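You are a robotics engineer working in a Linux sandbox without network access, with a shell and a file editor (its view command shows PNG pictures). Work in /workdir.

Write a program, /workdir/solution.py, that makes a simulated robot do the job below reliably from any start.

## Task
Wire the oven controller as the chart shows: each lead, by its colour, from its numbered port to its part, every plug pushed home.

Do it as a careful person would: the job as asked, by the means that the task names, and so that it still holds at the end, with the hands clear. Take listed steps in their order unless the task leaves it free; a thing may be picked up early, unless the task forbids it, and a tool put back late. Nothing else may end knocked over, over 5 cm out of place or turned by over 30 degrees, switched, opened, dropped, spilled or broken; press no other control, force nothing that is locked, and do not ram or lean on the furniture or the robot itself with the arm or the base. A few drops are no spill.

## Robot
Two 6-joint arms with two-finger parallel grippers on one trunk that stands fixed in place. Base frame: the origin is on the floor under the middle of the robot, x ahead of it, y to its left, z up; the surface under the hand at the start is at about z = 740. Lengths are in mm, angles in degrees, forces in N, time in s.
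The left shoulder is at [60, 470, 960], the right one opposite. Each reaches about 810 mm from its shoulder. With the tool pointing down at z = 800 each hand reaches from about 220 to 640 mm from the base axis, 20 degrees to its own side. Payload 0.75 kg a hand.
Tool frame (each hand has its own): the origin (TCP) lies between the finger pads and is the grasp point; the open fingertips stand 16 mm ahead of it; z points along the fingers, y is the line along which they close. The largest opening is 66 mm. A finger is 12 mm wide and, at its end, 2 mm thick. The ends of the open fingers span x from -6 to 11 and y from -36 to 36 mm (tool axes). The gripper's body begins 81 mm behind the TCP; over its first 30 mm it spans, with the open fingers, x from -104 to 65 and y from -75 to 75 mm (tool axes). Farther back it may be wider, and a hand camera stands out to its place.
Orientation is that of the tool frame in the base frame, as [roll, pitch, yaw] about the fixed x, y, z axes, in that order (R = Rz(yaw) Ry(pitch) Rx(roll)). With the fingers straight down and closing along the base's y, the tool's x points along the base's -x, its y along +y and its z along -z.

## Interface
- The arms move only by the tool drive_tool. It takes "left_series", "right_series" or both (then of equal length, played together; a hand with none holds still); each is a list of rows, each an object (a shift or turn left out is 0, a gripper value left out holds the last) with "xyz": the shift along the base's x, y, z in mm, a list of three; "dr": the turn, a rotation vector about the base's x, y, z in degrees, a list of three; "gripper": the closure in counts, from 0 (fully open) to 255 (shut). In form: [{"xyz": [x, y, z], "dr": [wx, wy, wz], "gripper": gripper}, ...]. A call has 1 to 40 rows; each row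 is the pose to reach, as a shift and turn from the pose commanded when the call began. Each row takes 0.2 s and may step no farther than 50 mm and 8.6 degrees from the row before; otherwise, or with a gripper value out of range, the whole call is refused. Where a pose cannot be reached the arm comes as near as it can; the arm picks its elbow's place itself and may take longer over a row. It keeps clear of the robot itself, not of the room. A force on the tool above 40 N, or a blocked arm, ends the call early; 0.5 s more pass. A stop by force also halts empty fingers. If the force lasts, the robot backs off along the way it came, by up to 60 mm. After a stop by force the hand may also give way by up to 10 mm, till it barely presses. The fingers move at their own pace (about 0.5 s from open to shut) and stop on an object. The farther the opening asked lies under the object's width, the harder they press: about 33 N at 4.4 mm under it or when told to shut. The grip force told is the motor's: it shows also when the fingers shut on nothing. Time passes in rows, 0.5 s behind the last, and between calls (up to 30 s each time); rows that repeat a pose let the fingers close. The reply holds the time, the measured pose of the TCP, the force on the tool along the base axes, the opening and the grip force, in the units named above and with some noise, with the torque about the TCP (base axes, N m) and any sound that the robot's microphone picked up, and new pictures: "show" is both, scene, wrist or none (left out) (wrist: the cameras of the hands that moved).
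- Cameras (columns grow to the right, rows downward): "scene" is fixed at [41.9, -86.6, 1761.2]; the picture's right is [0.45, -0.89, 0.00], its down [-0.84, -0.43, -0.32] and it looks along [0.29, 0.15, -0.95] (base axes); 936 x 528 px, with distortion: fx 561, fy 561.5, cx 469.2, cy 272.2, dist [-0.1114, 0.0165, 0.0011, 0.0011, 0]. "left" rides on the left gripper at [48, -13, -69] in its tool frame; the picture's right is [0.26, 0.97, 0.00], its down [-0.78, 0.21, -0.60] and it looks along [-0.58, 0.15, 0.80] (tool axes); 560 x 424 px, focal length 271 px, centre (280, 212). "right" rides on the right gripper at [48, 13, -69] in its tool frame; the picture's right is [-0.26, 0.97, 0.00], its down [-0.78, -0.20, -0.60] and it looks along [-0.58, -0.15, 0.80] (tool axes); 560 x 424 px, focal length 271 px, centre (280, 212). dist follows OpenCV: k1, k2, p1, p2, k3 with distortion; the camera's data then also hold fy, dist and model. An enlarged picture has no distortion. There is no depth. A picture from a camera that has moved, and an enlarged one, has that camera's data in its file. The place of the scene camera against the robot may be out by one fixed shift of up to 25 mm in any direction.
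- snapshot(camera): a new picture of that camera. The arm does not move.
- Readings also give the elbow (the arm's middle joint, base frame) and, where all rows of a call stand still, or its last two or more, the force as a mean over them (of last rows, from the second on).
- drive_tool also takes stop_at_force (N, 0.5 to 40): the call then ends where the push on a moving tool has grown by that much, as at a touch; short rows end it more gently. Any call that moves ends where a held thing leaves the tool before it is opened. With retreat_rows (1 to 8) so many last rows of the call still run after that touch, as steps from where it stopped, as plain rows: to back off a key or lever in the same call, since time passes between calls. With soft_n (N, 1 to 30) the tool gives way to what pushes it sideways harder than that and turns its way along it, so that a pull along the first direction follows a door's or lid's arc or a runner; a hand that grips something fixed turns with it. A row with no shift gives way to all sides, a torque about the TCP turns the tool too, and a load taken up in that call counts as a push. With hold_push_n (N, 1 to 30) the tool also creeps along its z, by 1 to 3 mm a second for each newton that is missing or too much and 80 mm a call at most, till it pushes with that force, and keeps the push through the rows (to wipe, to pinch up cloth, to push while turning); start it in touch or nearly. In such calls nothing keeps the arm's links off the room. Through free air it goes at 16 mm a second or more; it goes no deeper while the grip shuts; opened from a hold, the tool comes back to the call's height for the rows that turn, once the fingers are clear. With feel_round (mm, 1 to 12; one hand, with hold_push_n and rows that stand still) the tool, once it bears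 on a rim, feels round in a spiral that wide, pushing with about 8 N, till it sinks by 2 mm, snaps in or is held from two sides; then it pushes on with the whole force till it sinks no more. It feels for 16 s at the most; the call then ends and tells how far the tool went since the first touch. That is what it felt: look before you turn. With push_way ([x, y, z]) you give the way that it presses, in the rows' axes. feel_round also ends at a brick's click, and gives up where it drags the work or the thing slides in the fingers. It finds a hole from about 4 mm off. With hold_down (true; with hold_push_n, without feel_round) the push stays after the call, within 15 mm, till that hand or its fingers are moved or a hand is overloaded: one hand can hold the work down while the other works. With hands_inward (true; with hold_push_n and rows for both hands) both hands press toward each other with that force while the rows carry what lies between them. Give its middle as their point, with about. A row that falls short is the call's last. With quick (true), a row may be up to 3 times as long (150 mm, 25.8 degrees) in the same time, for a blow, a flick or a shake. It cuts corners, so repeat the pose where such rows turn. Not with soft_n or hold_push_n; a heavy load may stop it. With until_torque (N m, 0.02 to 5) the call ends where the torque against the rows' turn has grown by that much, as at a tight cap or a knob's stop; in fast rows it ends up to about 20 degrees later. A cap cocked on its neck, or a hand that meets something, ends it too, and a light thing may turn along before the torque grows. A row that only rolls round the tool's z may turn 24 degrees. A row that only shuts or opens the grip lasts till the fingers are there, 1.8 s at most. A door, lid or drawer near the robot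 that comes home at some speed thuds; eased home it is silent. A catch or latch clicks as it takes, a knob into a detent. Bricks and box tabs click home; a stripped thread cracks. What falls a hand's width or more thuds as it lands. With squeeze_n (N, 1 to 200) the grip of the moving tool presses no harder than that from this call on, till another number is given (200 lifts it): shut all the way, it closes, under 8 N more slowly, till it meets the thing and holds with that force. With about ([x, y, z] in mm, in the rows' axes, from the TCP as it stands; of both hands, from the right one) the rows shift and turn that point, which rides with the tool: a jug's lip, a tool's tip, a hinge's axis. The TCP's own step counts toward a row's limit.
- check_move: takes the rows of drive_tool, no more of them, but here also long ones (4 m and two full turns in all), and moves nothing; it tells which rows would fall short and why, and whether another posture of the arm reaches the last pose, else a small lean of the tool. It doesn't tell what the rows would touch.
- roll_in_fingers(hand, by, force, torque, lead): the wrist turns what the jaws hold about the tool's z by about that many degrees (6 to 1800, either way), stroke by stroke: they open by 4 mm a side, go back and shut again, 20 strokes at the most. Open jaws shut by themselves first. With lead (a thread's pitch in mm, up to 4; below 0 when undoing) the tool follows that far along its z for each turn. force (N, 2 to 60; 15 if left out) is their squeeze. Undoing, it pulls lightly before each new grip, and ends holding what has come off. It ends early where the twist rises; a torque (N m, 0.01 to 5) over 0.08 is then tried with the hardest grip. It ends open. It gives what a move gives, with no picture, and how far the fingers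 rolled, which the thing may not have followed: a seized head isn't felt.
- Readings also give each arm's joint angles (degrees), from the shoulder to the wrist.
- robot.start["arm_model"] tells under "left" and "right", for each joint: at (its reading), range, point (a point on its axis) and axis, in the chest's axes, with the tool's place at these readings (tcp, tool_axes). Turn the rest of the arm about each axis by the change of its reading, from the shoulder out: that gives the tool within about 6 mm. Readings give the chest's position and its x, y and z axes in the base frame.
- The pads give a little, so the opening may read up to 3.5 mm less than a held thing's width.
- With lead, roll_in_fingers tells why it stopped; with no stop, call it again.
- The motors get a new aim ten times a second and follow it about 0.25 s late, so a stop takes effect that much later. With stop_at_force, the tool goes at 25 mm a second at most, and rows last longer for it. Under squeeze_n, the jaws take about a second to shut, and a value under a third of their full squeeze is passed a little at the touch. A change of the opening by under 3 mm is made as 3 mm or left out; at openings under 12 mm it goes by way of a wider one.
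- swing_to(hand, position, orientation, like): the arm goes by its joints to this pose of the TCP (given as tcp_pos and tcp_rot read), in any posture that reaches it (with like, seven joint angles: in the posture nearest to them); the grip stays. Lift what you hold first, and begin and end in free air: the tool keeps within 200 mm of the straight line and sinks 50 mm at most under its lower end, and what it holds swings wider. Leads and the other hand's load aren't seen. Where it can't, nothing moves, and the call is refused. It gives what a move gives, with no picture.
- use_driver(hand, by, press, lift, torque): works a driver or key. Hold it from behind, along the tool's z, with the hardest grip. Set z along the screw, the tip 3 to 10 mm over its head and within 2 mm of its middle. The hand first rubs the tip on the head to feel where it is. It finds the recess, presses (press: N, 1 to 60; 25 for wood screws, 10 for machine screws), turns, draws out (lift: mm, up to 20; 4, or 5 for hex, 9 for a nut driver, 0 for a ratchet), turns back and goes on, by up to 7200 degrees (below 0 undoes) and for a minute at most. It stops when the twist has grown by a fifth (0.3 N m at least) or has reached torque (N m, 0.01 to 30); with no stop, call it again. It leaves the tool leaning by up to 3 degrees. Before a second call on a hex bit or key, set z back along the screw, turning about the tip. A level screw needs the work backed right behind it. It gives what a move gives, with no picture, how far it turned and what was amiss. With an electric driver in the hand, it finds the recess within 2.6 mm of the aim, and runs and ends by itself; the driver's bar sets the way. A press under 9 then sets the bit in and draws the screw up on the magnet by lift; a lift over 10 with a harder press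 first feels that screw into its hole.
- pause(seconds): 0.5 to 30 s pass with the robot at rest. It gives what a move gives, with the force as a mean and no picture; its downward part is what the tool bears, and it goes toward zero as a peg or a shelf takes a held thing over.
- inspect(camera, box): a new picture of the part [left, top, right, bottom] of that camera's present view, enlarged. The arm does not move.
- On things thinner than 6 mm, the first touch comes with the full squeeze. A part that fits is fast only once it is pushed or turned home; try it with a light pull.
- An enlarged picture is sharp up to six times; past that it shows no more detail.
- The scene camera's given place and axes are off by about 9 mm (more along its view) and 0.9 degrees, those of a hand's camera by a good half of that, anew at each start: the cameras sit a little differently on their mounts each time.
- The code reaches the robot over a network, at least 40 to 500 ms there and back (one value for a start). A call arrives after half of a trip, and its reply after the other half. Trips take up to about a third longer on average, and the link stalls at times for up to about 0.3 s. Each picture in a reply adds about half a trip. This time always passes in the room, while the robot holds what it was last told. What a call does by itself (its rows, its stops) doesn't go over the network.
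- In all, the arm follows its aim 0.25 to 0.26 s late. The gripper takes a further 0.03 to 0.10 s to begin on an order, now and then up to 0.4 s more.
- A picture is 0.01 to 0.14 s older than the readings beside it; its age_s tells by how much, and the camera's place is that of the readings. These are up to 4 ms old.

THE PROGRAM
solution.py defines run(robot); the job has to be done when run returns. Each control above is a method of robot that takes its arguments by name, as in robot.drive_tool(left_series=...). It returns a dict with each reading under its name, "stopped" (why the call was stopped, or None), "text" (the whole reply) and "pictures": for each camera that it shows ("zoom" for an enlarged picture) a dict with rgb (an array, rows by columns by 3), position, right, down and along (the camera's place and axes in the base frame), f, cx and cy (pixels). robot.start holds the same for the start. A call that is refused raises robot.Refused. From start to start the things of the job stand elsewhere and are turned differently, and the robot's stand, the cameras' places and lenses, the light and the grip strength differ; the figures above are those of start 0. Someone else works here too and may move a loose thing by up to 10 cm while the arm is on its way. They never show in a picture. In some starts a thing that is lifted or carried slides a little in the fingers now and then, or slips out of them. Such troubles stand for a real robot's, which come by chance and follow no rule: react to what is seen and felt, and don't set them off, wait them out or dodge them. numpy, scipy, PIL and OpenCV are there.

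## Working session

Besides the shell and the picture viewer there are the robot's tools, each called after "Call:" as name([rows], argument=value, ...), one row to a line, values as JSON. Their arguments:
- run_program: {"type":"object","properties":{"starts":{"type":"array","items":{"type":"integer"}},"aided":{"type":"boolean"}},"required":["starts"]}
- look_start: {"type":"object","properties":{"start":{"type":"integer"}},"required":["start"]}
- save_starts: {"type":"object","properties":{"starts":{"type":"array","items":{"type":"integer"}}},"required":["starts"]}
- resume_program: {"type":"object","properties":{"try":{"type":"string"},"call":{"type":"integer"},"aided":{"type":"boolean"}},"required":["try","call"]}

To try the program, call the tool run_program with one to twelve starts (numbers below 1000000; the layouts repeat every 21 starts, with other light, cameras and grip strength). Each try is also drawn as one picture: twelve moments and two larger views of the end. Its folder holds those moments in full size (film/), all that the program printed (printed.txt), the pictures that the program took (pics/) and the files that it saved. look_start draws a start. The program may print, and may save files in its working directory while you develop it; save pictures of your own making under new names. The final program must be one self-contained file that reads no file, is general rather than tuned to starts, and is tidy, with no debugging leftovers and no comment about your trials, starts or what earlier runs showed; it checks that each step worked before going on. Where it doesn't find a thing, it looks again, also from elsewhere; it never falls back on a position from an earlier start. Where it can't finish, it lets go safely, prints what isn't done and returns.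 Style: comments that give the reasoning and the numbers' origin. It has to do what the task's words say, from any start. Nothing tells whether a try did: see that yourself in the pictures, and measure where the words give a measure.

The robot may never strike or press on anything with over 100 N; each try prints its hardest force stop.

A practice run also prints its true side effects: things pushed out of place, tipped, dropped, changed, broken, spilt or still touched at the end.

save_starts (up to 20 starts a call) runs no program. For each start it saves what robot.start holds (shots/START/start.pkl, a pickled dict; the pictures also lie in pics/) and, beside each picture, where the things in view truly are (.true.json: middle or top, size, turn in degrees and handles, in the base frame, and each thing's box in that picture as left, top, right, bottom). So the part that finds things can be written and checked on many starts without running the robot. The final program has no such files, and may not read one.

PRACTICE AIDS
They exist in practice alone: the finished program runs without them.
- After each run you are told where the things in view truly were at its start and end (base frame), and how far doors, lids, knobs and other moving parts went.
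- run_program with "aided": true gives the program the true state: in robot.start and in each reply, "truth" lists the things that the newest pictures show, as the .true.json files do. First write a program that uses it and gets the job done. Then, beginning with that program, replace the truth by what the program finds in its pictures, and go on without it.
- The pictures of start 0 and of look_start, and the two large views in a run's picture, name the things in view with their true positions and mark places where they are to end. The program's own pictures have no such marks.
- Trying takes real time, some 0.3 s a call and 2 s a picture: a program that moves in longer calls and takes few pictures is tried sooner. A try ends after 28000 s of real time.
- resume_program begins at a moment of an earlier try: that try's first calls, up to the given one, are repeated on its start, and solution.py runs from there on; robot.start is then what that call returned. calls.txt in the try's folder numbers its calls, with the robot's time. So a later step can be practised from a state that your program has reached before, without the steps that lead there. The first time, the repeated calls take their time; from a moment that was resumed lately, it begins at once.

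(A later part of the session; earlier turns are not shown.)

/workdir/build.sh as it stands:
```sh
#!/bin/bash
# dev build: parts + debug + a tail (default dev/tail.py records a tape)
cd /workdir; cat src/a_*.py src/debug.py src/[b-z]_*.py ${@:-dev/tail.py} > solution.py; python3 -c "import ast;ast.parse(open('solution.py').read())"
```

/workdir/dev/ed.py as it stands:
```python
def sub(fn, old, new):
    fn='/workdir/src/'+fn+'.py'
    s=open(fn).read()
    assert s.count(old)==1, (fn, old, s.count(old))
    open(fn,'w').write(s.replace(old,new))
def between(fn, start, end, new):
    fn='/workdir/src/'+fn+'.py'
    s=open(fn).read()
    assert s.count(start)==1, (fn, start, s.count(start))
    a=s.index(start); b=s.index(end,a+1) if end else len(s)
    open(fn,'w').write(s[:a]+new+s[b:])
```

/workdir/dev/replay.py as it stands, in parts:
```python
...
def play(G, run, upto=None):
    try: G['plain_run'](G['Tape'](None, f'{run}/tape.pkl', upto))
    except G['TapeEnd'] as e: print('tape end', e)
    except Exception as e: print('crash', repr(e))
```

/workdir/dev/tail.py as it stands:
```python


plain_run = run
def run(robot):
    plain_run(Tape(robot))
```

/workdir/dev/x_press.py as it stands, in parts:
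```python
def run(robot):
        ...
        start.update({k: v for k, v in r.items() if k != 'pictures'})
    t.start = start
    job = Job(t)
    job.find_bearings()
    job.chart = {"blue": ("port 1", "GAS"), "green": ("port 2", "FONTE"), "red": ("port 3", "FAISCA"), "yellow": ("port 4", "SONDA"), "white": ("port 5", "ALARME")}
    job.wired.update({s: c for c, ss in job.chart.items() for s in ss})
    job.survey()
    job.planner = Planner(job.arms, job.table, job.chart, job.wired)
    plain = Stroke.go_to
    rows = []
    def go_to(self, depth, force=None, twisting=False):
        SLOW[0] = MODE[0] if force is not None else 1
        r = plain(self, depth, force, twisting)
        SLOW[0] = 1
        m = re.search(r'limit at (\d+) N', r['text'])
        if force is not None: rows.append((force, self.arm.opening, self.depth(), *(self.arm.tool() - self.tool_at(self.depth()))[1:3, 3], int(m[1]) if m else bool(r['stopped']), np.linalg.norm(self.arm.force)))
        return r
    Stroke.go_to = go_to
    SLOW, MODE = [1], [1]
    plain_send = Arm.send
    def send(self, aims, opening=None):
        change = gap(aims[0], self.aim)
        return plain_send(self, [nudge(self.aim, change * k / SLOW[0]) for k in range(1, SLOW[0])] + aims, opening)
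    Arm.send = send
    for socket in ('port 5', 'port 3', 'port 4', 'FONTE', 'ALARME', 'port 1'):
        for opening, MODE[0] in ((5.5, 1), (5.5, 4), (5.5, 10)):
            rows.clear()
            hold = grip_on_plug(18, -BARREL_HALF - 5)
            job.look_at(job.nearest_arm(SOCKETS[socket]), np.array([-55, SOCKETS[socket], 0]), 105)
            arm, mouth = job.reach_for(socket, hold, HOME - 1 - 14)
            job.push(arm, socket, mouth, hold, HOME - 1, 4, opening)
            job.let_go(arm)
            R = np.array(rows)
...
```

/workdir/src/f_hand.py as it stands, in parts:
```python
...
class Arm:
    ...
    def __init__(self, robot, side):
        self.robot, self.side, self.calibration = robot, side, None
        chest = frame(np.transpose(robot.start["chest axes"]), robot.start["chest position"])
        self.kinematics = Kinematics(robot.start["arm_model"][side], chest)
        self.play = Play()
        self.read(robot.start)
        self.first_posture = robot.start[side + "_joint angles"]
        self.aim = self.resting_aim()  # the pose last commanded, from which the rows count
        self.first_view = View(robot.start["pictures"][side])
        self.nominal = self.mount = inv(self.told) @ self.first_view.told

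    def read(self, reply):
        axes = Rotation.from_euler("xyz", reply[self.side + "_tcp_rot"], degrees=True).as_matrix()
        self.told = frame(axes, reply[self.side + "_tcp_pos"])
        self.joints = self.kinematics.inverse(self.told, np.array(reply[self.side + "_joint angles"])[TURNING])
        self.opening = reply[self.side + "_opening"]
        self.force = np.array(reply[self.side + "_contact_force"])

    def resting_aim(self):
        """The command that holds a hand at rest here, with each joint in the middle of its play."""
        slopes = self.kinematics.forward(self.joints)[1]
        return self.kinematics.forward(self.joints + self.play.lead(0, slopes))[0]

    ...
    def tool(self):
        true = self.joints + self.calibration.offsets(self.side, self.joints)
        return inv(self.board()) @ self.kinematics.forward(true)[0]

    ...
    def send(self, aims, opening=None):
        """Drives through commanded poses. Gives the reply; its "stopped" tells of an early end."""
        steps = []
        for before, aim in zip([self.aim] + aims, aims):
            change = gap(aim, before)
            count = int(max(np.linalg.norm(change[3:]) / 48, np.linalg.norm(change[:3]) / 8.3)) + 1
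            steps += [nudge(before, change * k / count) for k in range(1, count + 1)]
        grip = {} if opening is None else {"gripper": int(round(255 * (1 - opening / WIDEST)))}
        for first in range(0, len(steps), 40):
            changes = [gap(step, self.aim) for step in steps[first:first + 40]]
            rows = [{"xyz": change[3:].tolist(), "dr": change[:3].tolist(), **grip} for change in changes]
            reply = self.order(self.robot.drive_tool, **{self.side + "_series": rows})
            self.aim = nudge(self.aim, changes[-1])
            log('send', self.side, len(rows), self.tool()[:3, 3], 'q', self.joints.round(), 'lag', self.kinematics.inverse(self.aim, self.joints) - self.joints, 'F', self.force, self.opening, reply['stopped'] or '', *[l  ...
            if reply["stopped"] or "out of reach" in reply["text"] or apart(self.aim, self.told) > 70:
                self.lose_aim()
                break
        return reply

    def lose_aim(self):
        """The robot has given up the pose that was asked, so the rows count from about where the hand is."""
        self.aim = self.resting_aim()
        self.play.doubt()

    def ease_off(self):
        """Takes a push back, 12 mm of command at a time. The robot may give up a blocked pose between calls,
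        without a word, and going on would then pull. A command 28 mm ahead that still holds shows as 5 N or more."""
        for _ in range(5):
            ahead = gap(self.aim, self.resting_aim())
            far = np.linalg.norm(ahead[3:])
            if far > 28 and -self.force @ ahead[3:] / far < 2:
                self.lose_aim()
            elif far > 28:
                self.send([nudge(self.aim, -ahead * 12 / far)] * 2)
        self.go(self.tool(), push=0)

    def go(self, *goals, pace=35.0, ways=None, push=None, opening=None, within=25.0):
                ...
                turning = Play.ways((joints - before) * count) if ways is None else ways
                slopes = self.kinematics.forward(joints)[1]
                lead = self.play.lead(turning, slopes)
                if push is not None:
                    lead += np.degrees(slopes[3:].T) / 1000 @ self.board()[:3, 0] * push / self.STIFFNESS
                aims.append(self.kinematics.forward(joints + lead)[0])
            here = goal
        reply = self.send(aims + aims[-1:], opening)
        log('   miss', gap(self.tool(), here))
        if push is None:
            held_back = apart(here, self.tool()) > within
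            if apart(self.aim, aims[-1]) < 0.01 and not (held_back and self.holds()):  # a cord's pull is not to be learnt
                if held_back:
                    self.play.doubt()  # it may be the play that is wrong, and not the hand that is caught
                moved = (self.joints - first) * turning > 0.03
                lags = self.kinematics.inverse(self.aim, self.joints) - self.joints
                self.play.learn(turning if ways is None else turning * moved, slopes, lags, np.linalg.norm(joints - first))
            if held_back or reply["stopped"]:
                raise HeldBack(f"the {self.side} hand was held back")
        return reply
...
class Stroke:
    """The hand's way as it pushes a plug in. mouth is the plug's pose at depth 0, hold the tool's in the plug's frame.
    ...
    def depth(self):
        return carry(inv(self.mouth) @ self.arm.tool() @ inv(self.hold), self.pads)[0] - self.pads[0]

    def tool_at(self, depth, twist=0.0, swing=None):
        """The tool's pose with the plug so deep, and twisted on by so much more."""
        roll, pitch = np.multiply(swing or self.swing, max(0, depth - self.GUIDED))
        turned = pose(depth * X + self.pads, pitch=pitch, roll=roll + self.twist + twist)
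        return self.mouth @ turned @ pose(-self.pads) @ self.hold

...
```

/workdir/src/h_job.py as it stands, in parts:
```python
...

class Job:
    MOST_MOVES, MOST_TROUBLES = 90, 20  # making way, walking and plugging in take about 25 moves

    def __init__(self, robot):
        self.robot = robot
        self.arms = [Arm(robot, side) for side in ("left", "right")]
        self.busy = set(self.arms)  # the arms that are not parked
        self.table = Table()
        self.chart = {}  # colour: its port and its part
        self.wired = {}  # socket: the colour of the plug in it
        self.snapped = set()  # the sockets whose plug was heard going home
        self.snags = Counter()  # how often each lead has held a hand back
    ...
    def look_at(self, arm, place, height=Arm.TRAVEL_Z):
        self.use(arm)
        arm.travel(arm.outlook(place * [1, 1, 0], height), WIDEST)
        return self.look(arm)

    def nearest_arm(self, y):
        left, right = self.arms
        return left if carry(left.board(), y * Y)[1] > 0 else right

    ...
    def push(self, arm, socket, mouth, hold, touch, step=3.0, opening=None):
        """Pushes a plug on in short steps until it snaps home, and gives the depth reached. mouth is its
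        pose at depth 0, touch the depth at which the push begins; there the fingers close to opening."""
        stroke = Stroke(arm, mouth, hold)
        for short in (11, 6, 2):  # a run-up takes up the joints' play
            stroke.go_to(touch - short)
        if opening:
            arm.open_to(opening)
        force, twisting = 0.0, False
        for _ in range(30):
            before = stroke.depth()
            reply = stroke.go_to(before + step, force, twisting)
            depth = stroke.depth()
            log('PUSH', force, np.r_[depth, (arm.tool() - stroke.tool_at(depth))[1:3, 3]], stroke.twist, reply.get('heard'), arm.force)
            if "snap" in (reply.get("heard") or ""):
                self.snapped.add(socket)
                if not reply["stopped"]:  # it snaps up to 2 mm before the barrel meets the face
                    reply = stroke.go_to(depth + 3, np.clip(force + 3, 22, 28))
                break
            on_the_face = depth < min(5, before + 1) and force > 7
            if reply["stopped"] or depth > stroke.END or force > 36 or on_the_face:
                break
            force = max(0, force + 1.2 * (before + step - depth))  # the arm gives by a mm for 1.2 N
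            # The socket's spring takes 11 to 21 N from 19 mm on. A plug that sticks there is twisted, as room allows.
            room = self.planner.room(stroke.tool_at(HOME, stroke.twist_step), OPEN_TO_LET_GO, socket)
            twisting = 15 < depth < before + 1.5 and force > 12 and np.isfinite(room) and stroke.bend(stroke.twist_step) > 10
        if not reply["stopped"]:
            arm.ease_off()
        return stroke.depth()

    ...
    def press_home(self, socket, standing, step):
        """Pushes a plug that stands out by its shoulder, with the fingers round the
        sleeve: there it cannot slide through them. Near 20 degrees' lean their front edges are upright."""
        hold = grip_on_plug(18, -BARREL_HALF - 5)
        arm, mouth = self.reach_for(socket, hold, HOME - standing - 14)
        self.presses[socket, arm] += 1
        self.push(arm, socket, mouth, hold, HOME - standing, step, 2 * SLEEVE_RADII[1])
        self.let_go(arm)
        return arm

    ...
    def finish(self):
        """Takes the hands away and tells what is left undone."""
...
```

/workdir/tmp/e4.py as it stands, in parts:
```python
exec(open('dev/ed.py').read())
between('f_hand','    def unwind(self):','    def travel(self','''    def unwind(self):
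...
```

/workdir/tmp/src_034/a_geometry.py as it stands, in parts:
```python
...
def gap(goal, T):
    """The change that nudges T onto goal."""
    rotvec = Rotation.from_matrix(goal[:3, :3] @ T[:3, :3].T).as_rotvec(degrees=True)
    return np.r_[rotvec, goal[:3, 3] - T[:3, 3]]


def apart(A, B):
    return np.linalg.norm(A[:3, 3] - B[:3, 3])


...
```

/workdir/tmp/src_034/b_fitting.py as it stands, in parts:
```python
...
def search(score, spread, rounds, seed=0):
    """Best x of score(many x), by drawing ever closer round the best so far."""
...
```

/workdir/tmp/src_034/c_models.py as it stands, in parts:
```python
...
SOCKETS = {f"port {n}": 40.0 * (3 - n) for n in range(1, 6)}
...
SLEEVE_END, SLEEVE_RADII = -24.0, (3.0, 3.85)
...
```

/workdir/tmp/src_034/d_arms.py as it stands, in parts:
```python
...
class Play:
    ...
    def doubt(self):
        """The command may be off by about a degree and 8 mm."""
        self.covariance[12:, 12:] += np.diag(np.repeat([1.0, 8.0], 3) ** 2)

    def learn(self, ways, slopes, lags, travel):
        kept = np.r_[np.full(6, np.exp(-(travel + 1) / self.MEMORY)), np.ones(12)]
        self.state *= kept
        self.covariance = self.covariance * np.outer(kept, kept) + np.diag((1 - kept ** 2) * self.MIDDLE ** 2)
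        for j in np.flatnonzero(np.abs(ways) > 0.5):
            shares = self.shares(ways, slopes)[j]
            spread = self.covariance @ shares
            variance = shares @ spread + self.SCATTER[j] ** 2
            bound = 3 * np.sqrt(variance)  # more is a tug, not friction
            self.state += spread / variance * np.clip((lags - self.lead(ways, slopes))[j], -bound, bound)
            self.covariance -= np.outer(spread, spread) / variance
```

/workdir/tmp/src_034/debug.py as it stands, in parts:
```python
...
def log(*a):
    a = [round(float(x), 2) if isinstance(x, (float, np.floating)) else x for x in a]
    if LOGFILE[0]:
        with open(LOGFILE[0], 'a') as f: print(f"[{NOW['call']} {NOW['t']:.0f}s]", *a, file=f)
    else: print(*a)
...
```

```bash
cd /workdir; cat > tmp/p.py <<'EOF'
exec(open('dev/ed.py').read())
sub('f_hand', ''' or "out of reach" in reply["text"] or apart(self.aim, self.told) > 70:''', ''' or "out of reach" in reply["text"]:''')
sub('f_hand', '''        self.aim = self.resting_aim()
        self.play.doubt()

    def ease_off''', '''        self.play.restart()
        self.aim = self.resting_aim()

    def ease_off''')
sub('f_hand', '''        log('   miss', gap(self.tool(), here))
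''', '''        log('   miss', gap(self.tool(), here))
        if not push and apart(self.aim, self.told) > 70:  # a command that still held would have tripped the force stop
            self.lose_aim()
''')
sub('d_arms', '''    def learn(self, ways''', '''    def restart(self):
        """The rows count from a new command, so what was learnt of the old one is void."""
        self.state[12:] = self.covariance[12:] = self.covariance[:, 12:] = 0
        self.doubt()

    def learn(self, ways''')
sub('h_job', '''depth > stroke.END or force > 36 or on_the_face''', '''depth > stroke.END or force >= FIRMEST or on_the_face''')
sub('h_job', '''force = max(0, force + 1.2 * (before + step - depth))''', '''force = np.clip(force + 1.2 * (before + step - depth), 0, FIRMEST)''')
sub('h_job', '''step, 2 * SLEEVE_RADII[1])''', '''step, 2 * SLEEVE_RADII[0] - 0.5)''')
sub('h_job', '''

class Job:
''', '''
FIRMEST = 45.0  # N; no push fit takes more


class Job:
''')
EOF
python3 tmp/p.py; grep -n "SLEEVE_RADII" src/*.py
```

```text
src/c_models.py:107:SLEEVE_END, SLEEVE_RADII = -24.0, (3.0, 3.85)
src/c_models.py:169:    sides(SLEEVE_END, -BARREL_HALF, *SLEEVE_RADII, 6, LIGHTER)
src/c_models.py:173:        outline.add(-(BARREL_HALF + 0.3) * X + SLEEVE_RADII[1] * out, np.cross(X, out), out, LIGHTER)
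src/h_job.py:256:        self.push(arm, socket, mouth, hold, HOME - standing, step, 2 * SLEEVE_RADII[0] - 0.5)
```

```bash
cd /workdir; cat > tmp/p.py <<'EOF'
exec(open('dev/ed.py').read())
sub('f_hand', '''        for _ in range(5):
            ahead''', '''        for _ in range(7):
            ahead''')
s=open('dev/x_press.py').read()
a=s.index("    plain = Stroke.go_to")
s=s[:a]+'''    plain = Stroke.go_to
    rows = []
    def go_to(self, depth, force=None, twisting=False):
        r = plain(self, depth, force, twisting)
        m = re.search(r'limit at (\\d+) N', r['text'])
        if force is not None: rows.append((force, self.arm.opening, self.depth(), *(self.arm.tool() - self.tool_at(self.depth()))[1:3, 3], int(m[1]) if m else bool(r['stopped']), np.linalg.norm(self.arm.force), apart(self.arm.aim, self.arm.told)))
        return r
    Stroke.go_to = go_to
    for socket in ('port 5', 'port 3', 'port 1', 'FONTE', 'ALARME', 'FAISCA'):
        for step in (4, 7, 10):
            rows.clear()
            job.look_at(job.nearest_arm(SOCKETS[socket]), np.array([-55, SOCKETS[socket], 0]), 105)
            arm = job.press_home(socket, 1, step)
            R = np.array(rows)
            print(socket, arm.side, step, 'read', R[-2:, 6].round(), 'force', R[-1, 0].round(), 'open', R[[0, -2, -1], 1].round(1), 'depth', R[[0, -2], 2].round(1), 'y', R[[0, -2], 3].round(1), 'z', R[[0, -2], 4].round(1), 'stop', R[-1, 5], 'off', R[:, 7].max().round())
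    job.finish()
'''
open('dev/x_press2.py','w').write(s)
EOF
python3 tmp/p.py; ./build.sh dev/x_press2.py
```

```text
(no output)
```

Call:
resume_program(try="034_start155", call=1060)

```text
start 155: the program ran to its end; ended at 1734 s after 330 calls; force stops 16, the hardest at 69 N; side effects: none; picture: runs/039_start155/film.png
truly, at the start (base frame, mm): red lead middle [282.0, 313.0, 742.0]; red plug middle [412.0, 324.0, 747.0], turned -97.0 degrees; red plug middle [406.0, 272.0, 747.0], turned -97.0 degrees; white lead middle [366.0, 175.0, 743.0]; white plug middle [493.0, 137.0, 747.0], turned -118.0 degrees; white plug middle [468.0, 91.0, 747.0], turned -118.0 degrees; blue lead middle [337.0, -44.0, 743.0]; blue plug middle [449.0, 24.0, 747.0], turned -70.0 degrees; blue plug middle [466.0, -25.0, 747.0], turned -70.0 degrees; yellow lead middle [360.0, -188.0, 743.0]; yellow plug middle [486.0, -147.0, 747.0], turned -83.0 degrees; yellow plug middle [493.0, -197.0, 747.0], turned -88.0 degrees; green lead middle [379.0, -246.0, 744.0]; green plug middle [509.0, -251.0, 747.0], turned -103.0 degrees; green plug middle [497.0, -302.0, 747.0], turned -102.0 degrees
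truly, at the end (base frame, mm): red lead middle [433.0, -131.0, 757.0]; red plug middle [541.0, 20.0, 780.0], turned -90.0 degrees; red plug middle [541.0, -280.0, 780.0], turned -89.0 degrees; white lead middle [452.0, -215.0, 769.0]; white plug middle [541.0, -375.0, 780.0], turned -90.0 degrees; white plug middle [541.0, -60.0, 780.0], turned -90.0 degrees; blue lead middle [428.0, -38.0, 755.0]; blue plug middle [541.0, 100.0, 780.0], turned -90.0 degrees; blue plug middle [541.0, -175.0, 780.0], turned -90.0 degrees; yellow lead middle [418.0, 89.0, 756.0]; yellow plug middle [541.0, 205.0, 780.0], turned -90.0 degrees; yellow plug middle [541.0, -20.0, 780.0], turned -90.0 degrees; green lead middle [426.0, 193.0, 757.0]; green plug middle [541.0, 330.0, 780.0], turned -90.0 degrees; green plug middle [541.0, 60.0, 780.0], turned -90.0 degrees
port 5 right 4 read [31. 14.] force 37.0 open [6.1 7.2 7.2] depth [24.  29.3] y [0.9 2.9] z [-4.3 -4.9] stop 63.0 off 73.0
port 5 right 7 read [35. 13.] force 39.0 open [6.5 6.8 6.5] depth [27.1 28.8] y [1.9 3.1] z [-4.5 -5.8] stop 69.0 off 82.0
port 5 right 10 read [30. 15.] force 44.0 open [6.5 6.5 5.3] depth [27.6 29. ] y [2.6 4.6] z [-8.  -9.4] stop 67.0 off 91.0
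port 3 left 4 read [28.  5.] force 41.0 open [5.7 6.8 6.8] depth [24.  29.5] y [-0.8 -0.9] z [-5.2 -5. ] stop 1.0 off 107.0
port 3 right 7 read [24. 13.] force 38.0 open [6.5 7.2 6.5] depth [25.8 28.9] y [2.4 4.1] z [-3.  -6.7] stop 1.0 off 91.0
port 3 left 10 read [34.  7.] force 42.0 open [5.3 6.8 6.8] depth [25.6 29.8] y [-1.2 -0.7] z [-3.1 -5.3] stop 54.0 off 80.0
port 1 left 4 read [38.  5.] force 45.0 open [5.7 7.2 6.8] depth [26.  30.5] y [-0.   0.7] z [-3.1 -4.7] stop 67.0 off 94.0
port 1 left 7 read [29.  5.] force 31.0 open [6.1 6.1 6.1] depth [27.8 29.1] y [-0.5  0.4] z [-1.8 -2. ] stop 55.0 off 62.0
port 1 left 10 read [24.  3.] force 32.0 open [6.8 7.2 6.8] depth [27.6 29.3] y [-0.8 -0.4] z [-4.2 -6. ] stop 48.0 off 64.0
FONTE left 4 read [35.  6.] force 29.0 open [5.7 6.1 6.1] depth [25.9 29.3] y [0.1 1.8] z [-1.5 -2.8] stop 50.0 off 38.0
FONTE left 7 read [30.  5.] force 28.0 open [5.7 7.6 7.2] depth [26.  30.1] y [0.5 1.1] z [-3.1 -5.2] stop 49.0 off 28.0
FONTE left 10 read [39.  6.] force 22.0 open [7.2 7.2 7.2] depth [28.7 29. ] y [0.6 0.8] z [-1.5 -1.6] stop 46.0 off 19.0
ALARME right 4 read [39.  8.] force 26.0 open [6.8 6.8 6.8] depth [26.8 28.4] y [1. 1.] z [-1.3 -3.1] stop 58.0 off 32.0
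ALARME right 7 read [25.  7.] force 14.0 open [6.8 6.8 6.8] depth [27.5 27.9] y [1.1 1. ] z [-1.5 -2.1] stop 48.0 off 15.0
ALARME right 10 read [30.  6.] force 11.0 open [6.8 6.8 6.8] depth [27.7 27.7] y [0.9 0.9] z [-2.3 -2.3] stop 47.0 off 8.0
FAISCA right 4 read [37.  3.] force 33.0 open [6.5 7.2 6.8] depth [25.3 29.3] y [0.5 0.7] z [-2.3 -4.4] stop 49.0 off 45.0
FAISCA right 7 read [36.  6.] force 30.0 open [6.8 7.2 7.2] depth [27.9 29.4] y [-0.1  0.4] z [-3.2 -4.9] stop 51.0 off 39.0
FAISCA right 10 read [35.  3.] force 33.0 open [6.1 6.1 6.5] depth [27.8 28.7] y [0.  0.6] z [-5.3 -5.9] stop 53.0 off 39.0
Not done: no plug is known to be home in port 1, port 2, port 3, port 4, port 5, FONTE, SONDA, GAS, FAISCA, ALARME.
```

```bash
cd /workdir; python3 dev/t61.py 039_ | head -40; grep -n "PUSH" runs/039_start155/log.txt | head -14
```

```text
039_start155 32 r row [ 7. -5.  4.] off [ 37. -17.  51.] 65 F [-6. 15. -5.]   
039_start155 33 r row [ 7. -5.  4.] off [ 44. -21.  55.] 74 F [-11.  14.  -5.]   
039_start155 34 r row [  3.  -8. -19.] off [ 47. -30.  36.] 67 F [-22.   5.   8.]   
039_start155 35 r row [ 8. -6.  4.] off [ 54. -36.  40.] 77 F [-30.   3.   9.]   
039_start155 36 r row [ 8. -6.  4.] off [ 63. -41.  44.] 87 F [-10.  -8.   6.] 63N  
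039_start155 51 r row [12. -8.  6.] off [ 41. -25.  35.] 60 F [-21.   4.   3.]   
039_start155 52 r row [ 11. -10.  -2.] off [ 52. -35.  34.] 71 F [-34.  -0.  10.]   
039_start155 53 r row [ 10. -11.  -8.] off [ 63. -46.  27.] 82 F [-10.  -8.   1.] 69N  
039_start155 68 r row [ 17. -13.  10.] off [ 56. -38.  42.] 80 F [-29.   4.   2.]   
039_start155 69 r row [ 13. -16. -14.] off [ 71. -54.  30.] 94 F [-11. -10.   1.] 67N  
039_start155 87 l row [12.  5. 25.] off [37. 23. 53.] 69 F [ -4. -22.  -8.]   
039_start155 88 l row [7. 5. 3.] off [44. 28. 56.] 76 F [ -6. -22.  -9.]   
039_start155 89 l row [7. 6. 3.] off [51. 34. 59.] 85 F [-11. -21.  -8.]   
039_start155 90 l row [7. 6. 3.] off [58. 40. 62.] 94 F [-16. -21.  -5.]   
039_start155 91 l row [7. 6. 3.] off [65. 46. 66.] 103 F [-18. -21.  -6.]   
039_start155 92 l row [7. 7. 4.] off [72. 53. 70.] 114 F [ 2. -4.  0.] blocked  
039_start155 108 r row [20. -9. 31.] off [ 46. -33.  36.] 67 F [-9. 20. -4.]   
039_start155 109 r row [ 13. -10.   5.] off [ 59. -43.  42.] 84 F [-18.  16.  -4.]   
039_start155 110 r row [ 14. -12.   6.] off [ 73. -54.  48.] 102 F [-9. -9.  2.] blocked  
039_start155 125 l row [24. 14. 29.] off [45. 28. 36.] 64 F [-14. -16.  -6.]   
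039_start155 126 l row [  9.  10. -18.] off [54. 38. 18.] 69 F [-33.  -2.   6.]   
039_start155 127 l row [23. 16. 30.] off [78. 57. 49.] 108 F [ 3. -6.  0.] 54N  
039_start155 147 l row [6. 5. 3.] off [47. 30. 33.] 65 F [-30.  -7.   3.]   
039_start155 148 l row [5. 5. 3.] off [53. 34. 37.] 73 F [-31.  -9.   2.]   
039_start155 149 l row [6. 5. 4.] off [59. 39. 41.] 81 F [-37.  -7.   4.]   
039_start155 150 l row [  0.   5. -18.] off [61. 45. 23.] 79 F [-4.  3.  0.] 67N  
039_start155 166 l row [10.  8.  5.] off [48. 27. 36.] 65 F [-1. -2.  4.] 55N  
039_start155 181 l row [13. 11.  7.] off [52. 31. 39.] 72 F [-1. -1.  2.] 48N  
59:[27 1373s] PUSH 0.0 [24.    0.94 -4.31] 0.0 None [-2.3  0.1  1.8]
62:[28 1374s] PUSH 4.79 [25.69  0.86 -3.96] 0.0 None [-1.9  4.1  3. ]
65:[29 1375s] PUSH 7.55 [27.28  0.77 -3.23] 0.0 None [-3.8  4.2  1.1]
68:[30 1376s] PUSH 10.45 [28.32  1.63 -3.97] 0.0 None [-11.3   3.2   3.3]
71:[31 1377s] PUSH 14.0 [28.5   1.85 -4.31] 1.5 None [-1.3 14.6 -6.1]
74:[32 1378s] PUSH 18.59 [28.82  1.98 -4.46] 3.0 None [-5.5 15.  -5.4]
77:[33 1379s] PUSH 23.01 [29.    2.11 -4.56] 4.5 None [-10.9  13.5  -4.6]
80:[34 1380s] PUSH 27.58 [29.09  2.64 -4.81] 6.0 None [-22.4   5.4   7.9]
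83:[35 1382s] PUSH 32.27 [29.34  2.91 -4.91] 7.5 None [-29.5   2.8   9.1]
86:[36 1383s] PUSH 36.78 [28.4   2.08 -4.27] 9.0 None [-9.6 -8.1  5.7]
114:[48 1398s] PUSH 0.0 [27.05  1.86 -4.46] 0.0 None [-2.7  2.3  6. ]
117:[49 1399s] PUSH 7.09 [27.87  2.16 -4.6 ] 0.0 None [-12.7  -0.6   6.9]
120:[50 1400s] PUSH 14.51 [28.5   2.72 -5.29] 1.5 None [-13.2   4.2   1.1]
123:[51 1401s] PUSH 22.16 [28.76  2.96 -5.54] 3.0 None [-20.9   3.9   3. ]
```

```bash
cd /workdir; python3 dev/texts.py 039_start155 35 36 | cut -c1-900; python3 dev/texts.py 039_start155 92 92 | cut -c1-900;  python3 dev/texts.py 039_start155 166 166 | cut -c1-900; cat dev/texts.py
```

```text
35 drive_tool [7.6, -5.6, 4.1] | stopped None | [515.9, -70.2, 785.7] right joints allow a turn about the tool's z of: [140.0, -210.0] / stops so far: 2, the hardest at 71 N
36 drive_tool [7.6, -5.9, 4.0] | stopped stopped in row 2 (right hand): the force on the tool passed its limit at 63 N (the readings are from after the stop); the commanded pose is now the measured one | [515.1, -71.1, 786.4] right joints allow a turn about the tool's z of: [140.0, -200.0] / stops so far: 3, the hardest at 71 N / stopped in row 2 (right hand): the force on the tool passed its limit at 63 N (the readings are from after the stop); the commanded pose is now the measured one
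92 drive_tool [7.0, 6.6, 3.5] | stopped stopped in row 2 (left hand): the arm was blocked; the commanded pose is now the measured one | [499.1, 7.2, 790.8] left joints allow a turn about the tool's z of: [230.0, -120.0] / stops so far: 6, the hardest at 71 N / stopped in row 2 (left hand): the arm was blocked; the commanded pose is now the measured one
166 drive_tool [9.5, 7.9, 5.2] | stopped stopped in row 2 (left hand): the force on the tool passed its limit at 55 N (the readings are from after the stop); the commanded pose is now the measured one | [500.1, 84.9, 794.6] left joints allow a turn about the tool's z of: [240.0, -110.0] / stops so far: 10, the hardest at 71 N / stopped in row 2 (left hand): the force on the tool passed its limit at 55 N (the readings are from after the stop); the commanded pose is now the measured one
import sys,pickle,glob
run,a,b=sys.argv[1],int(sys.argv[2]),int(sys.argv[3])
for part in range(a//200,b//200+1):
    with open(f'runs/{run}/tape{part:02d}.pkl','rb') as f:
        n=part*200
        while True:
            try: name,kw,r=pickle.load(f)
            except EOFError: break
            if a<=n<=b:
                rows=kw.get('left_series') or kw.get('right_series')
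                side='left' if 'left_series' in kw else 'right'
                print(n,name,rows and [round(v,1) for v in rows[-1]['xyz']],'| stopped',r.get('stopped'),'|',r.get(side+'_tcp_pos'),' / '.join(l for l in r.get('text','').split('\n') if not any(k in l for k in ('_tcp','_elbow','_joint','_torque','chest','_opening','_grasp','_contact','time_s','truth')))[:500])
            n+=1
```

```bash
cd /workdir; ./build.sh; cp solution.py tmp/sol_040.py; rm -rf tmp/src_040; cp -r src tmp/src_040
```

```text
(no output)
```

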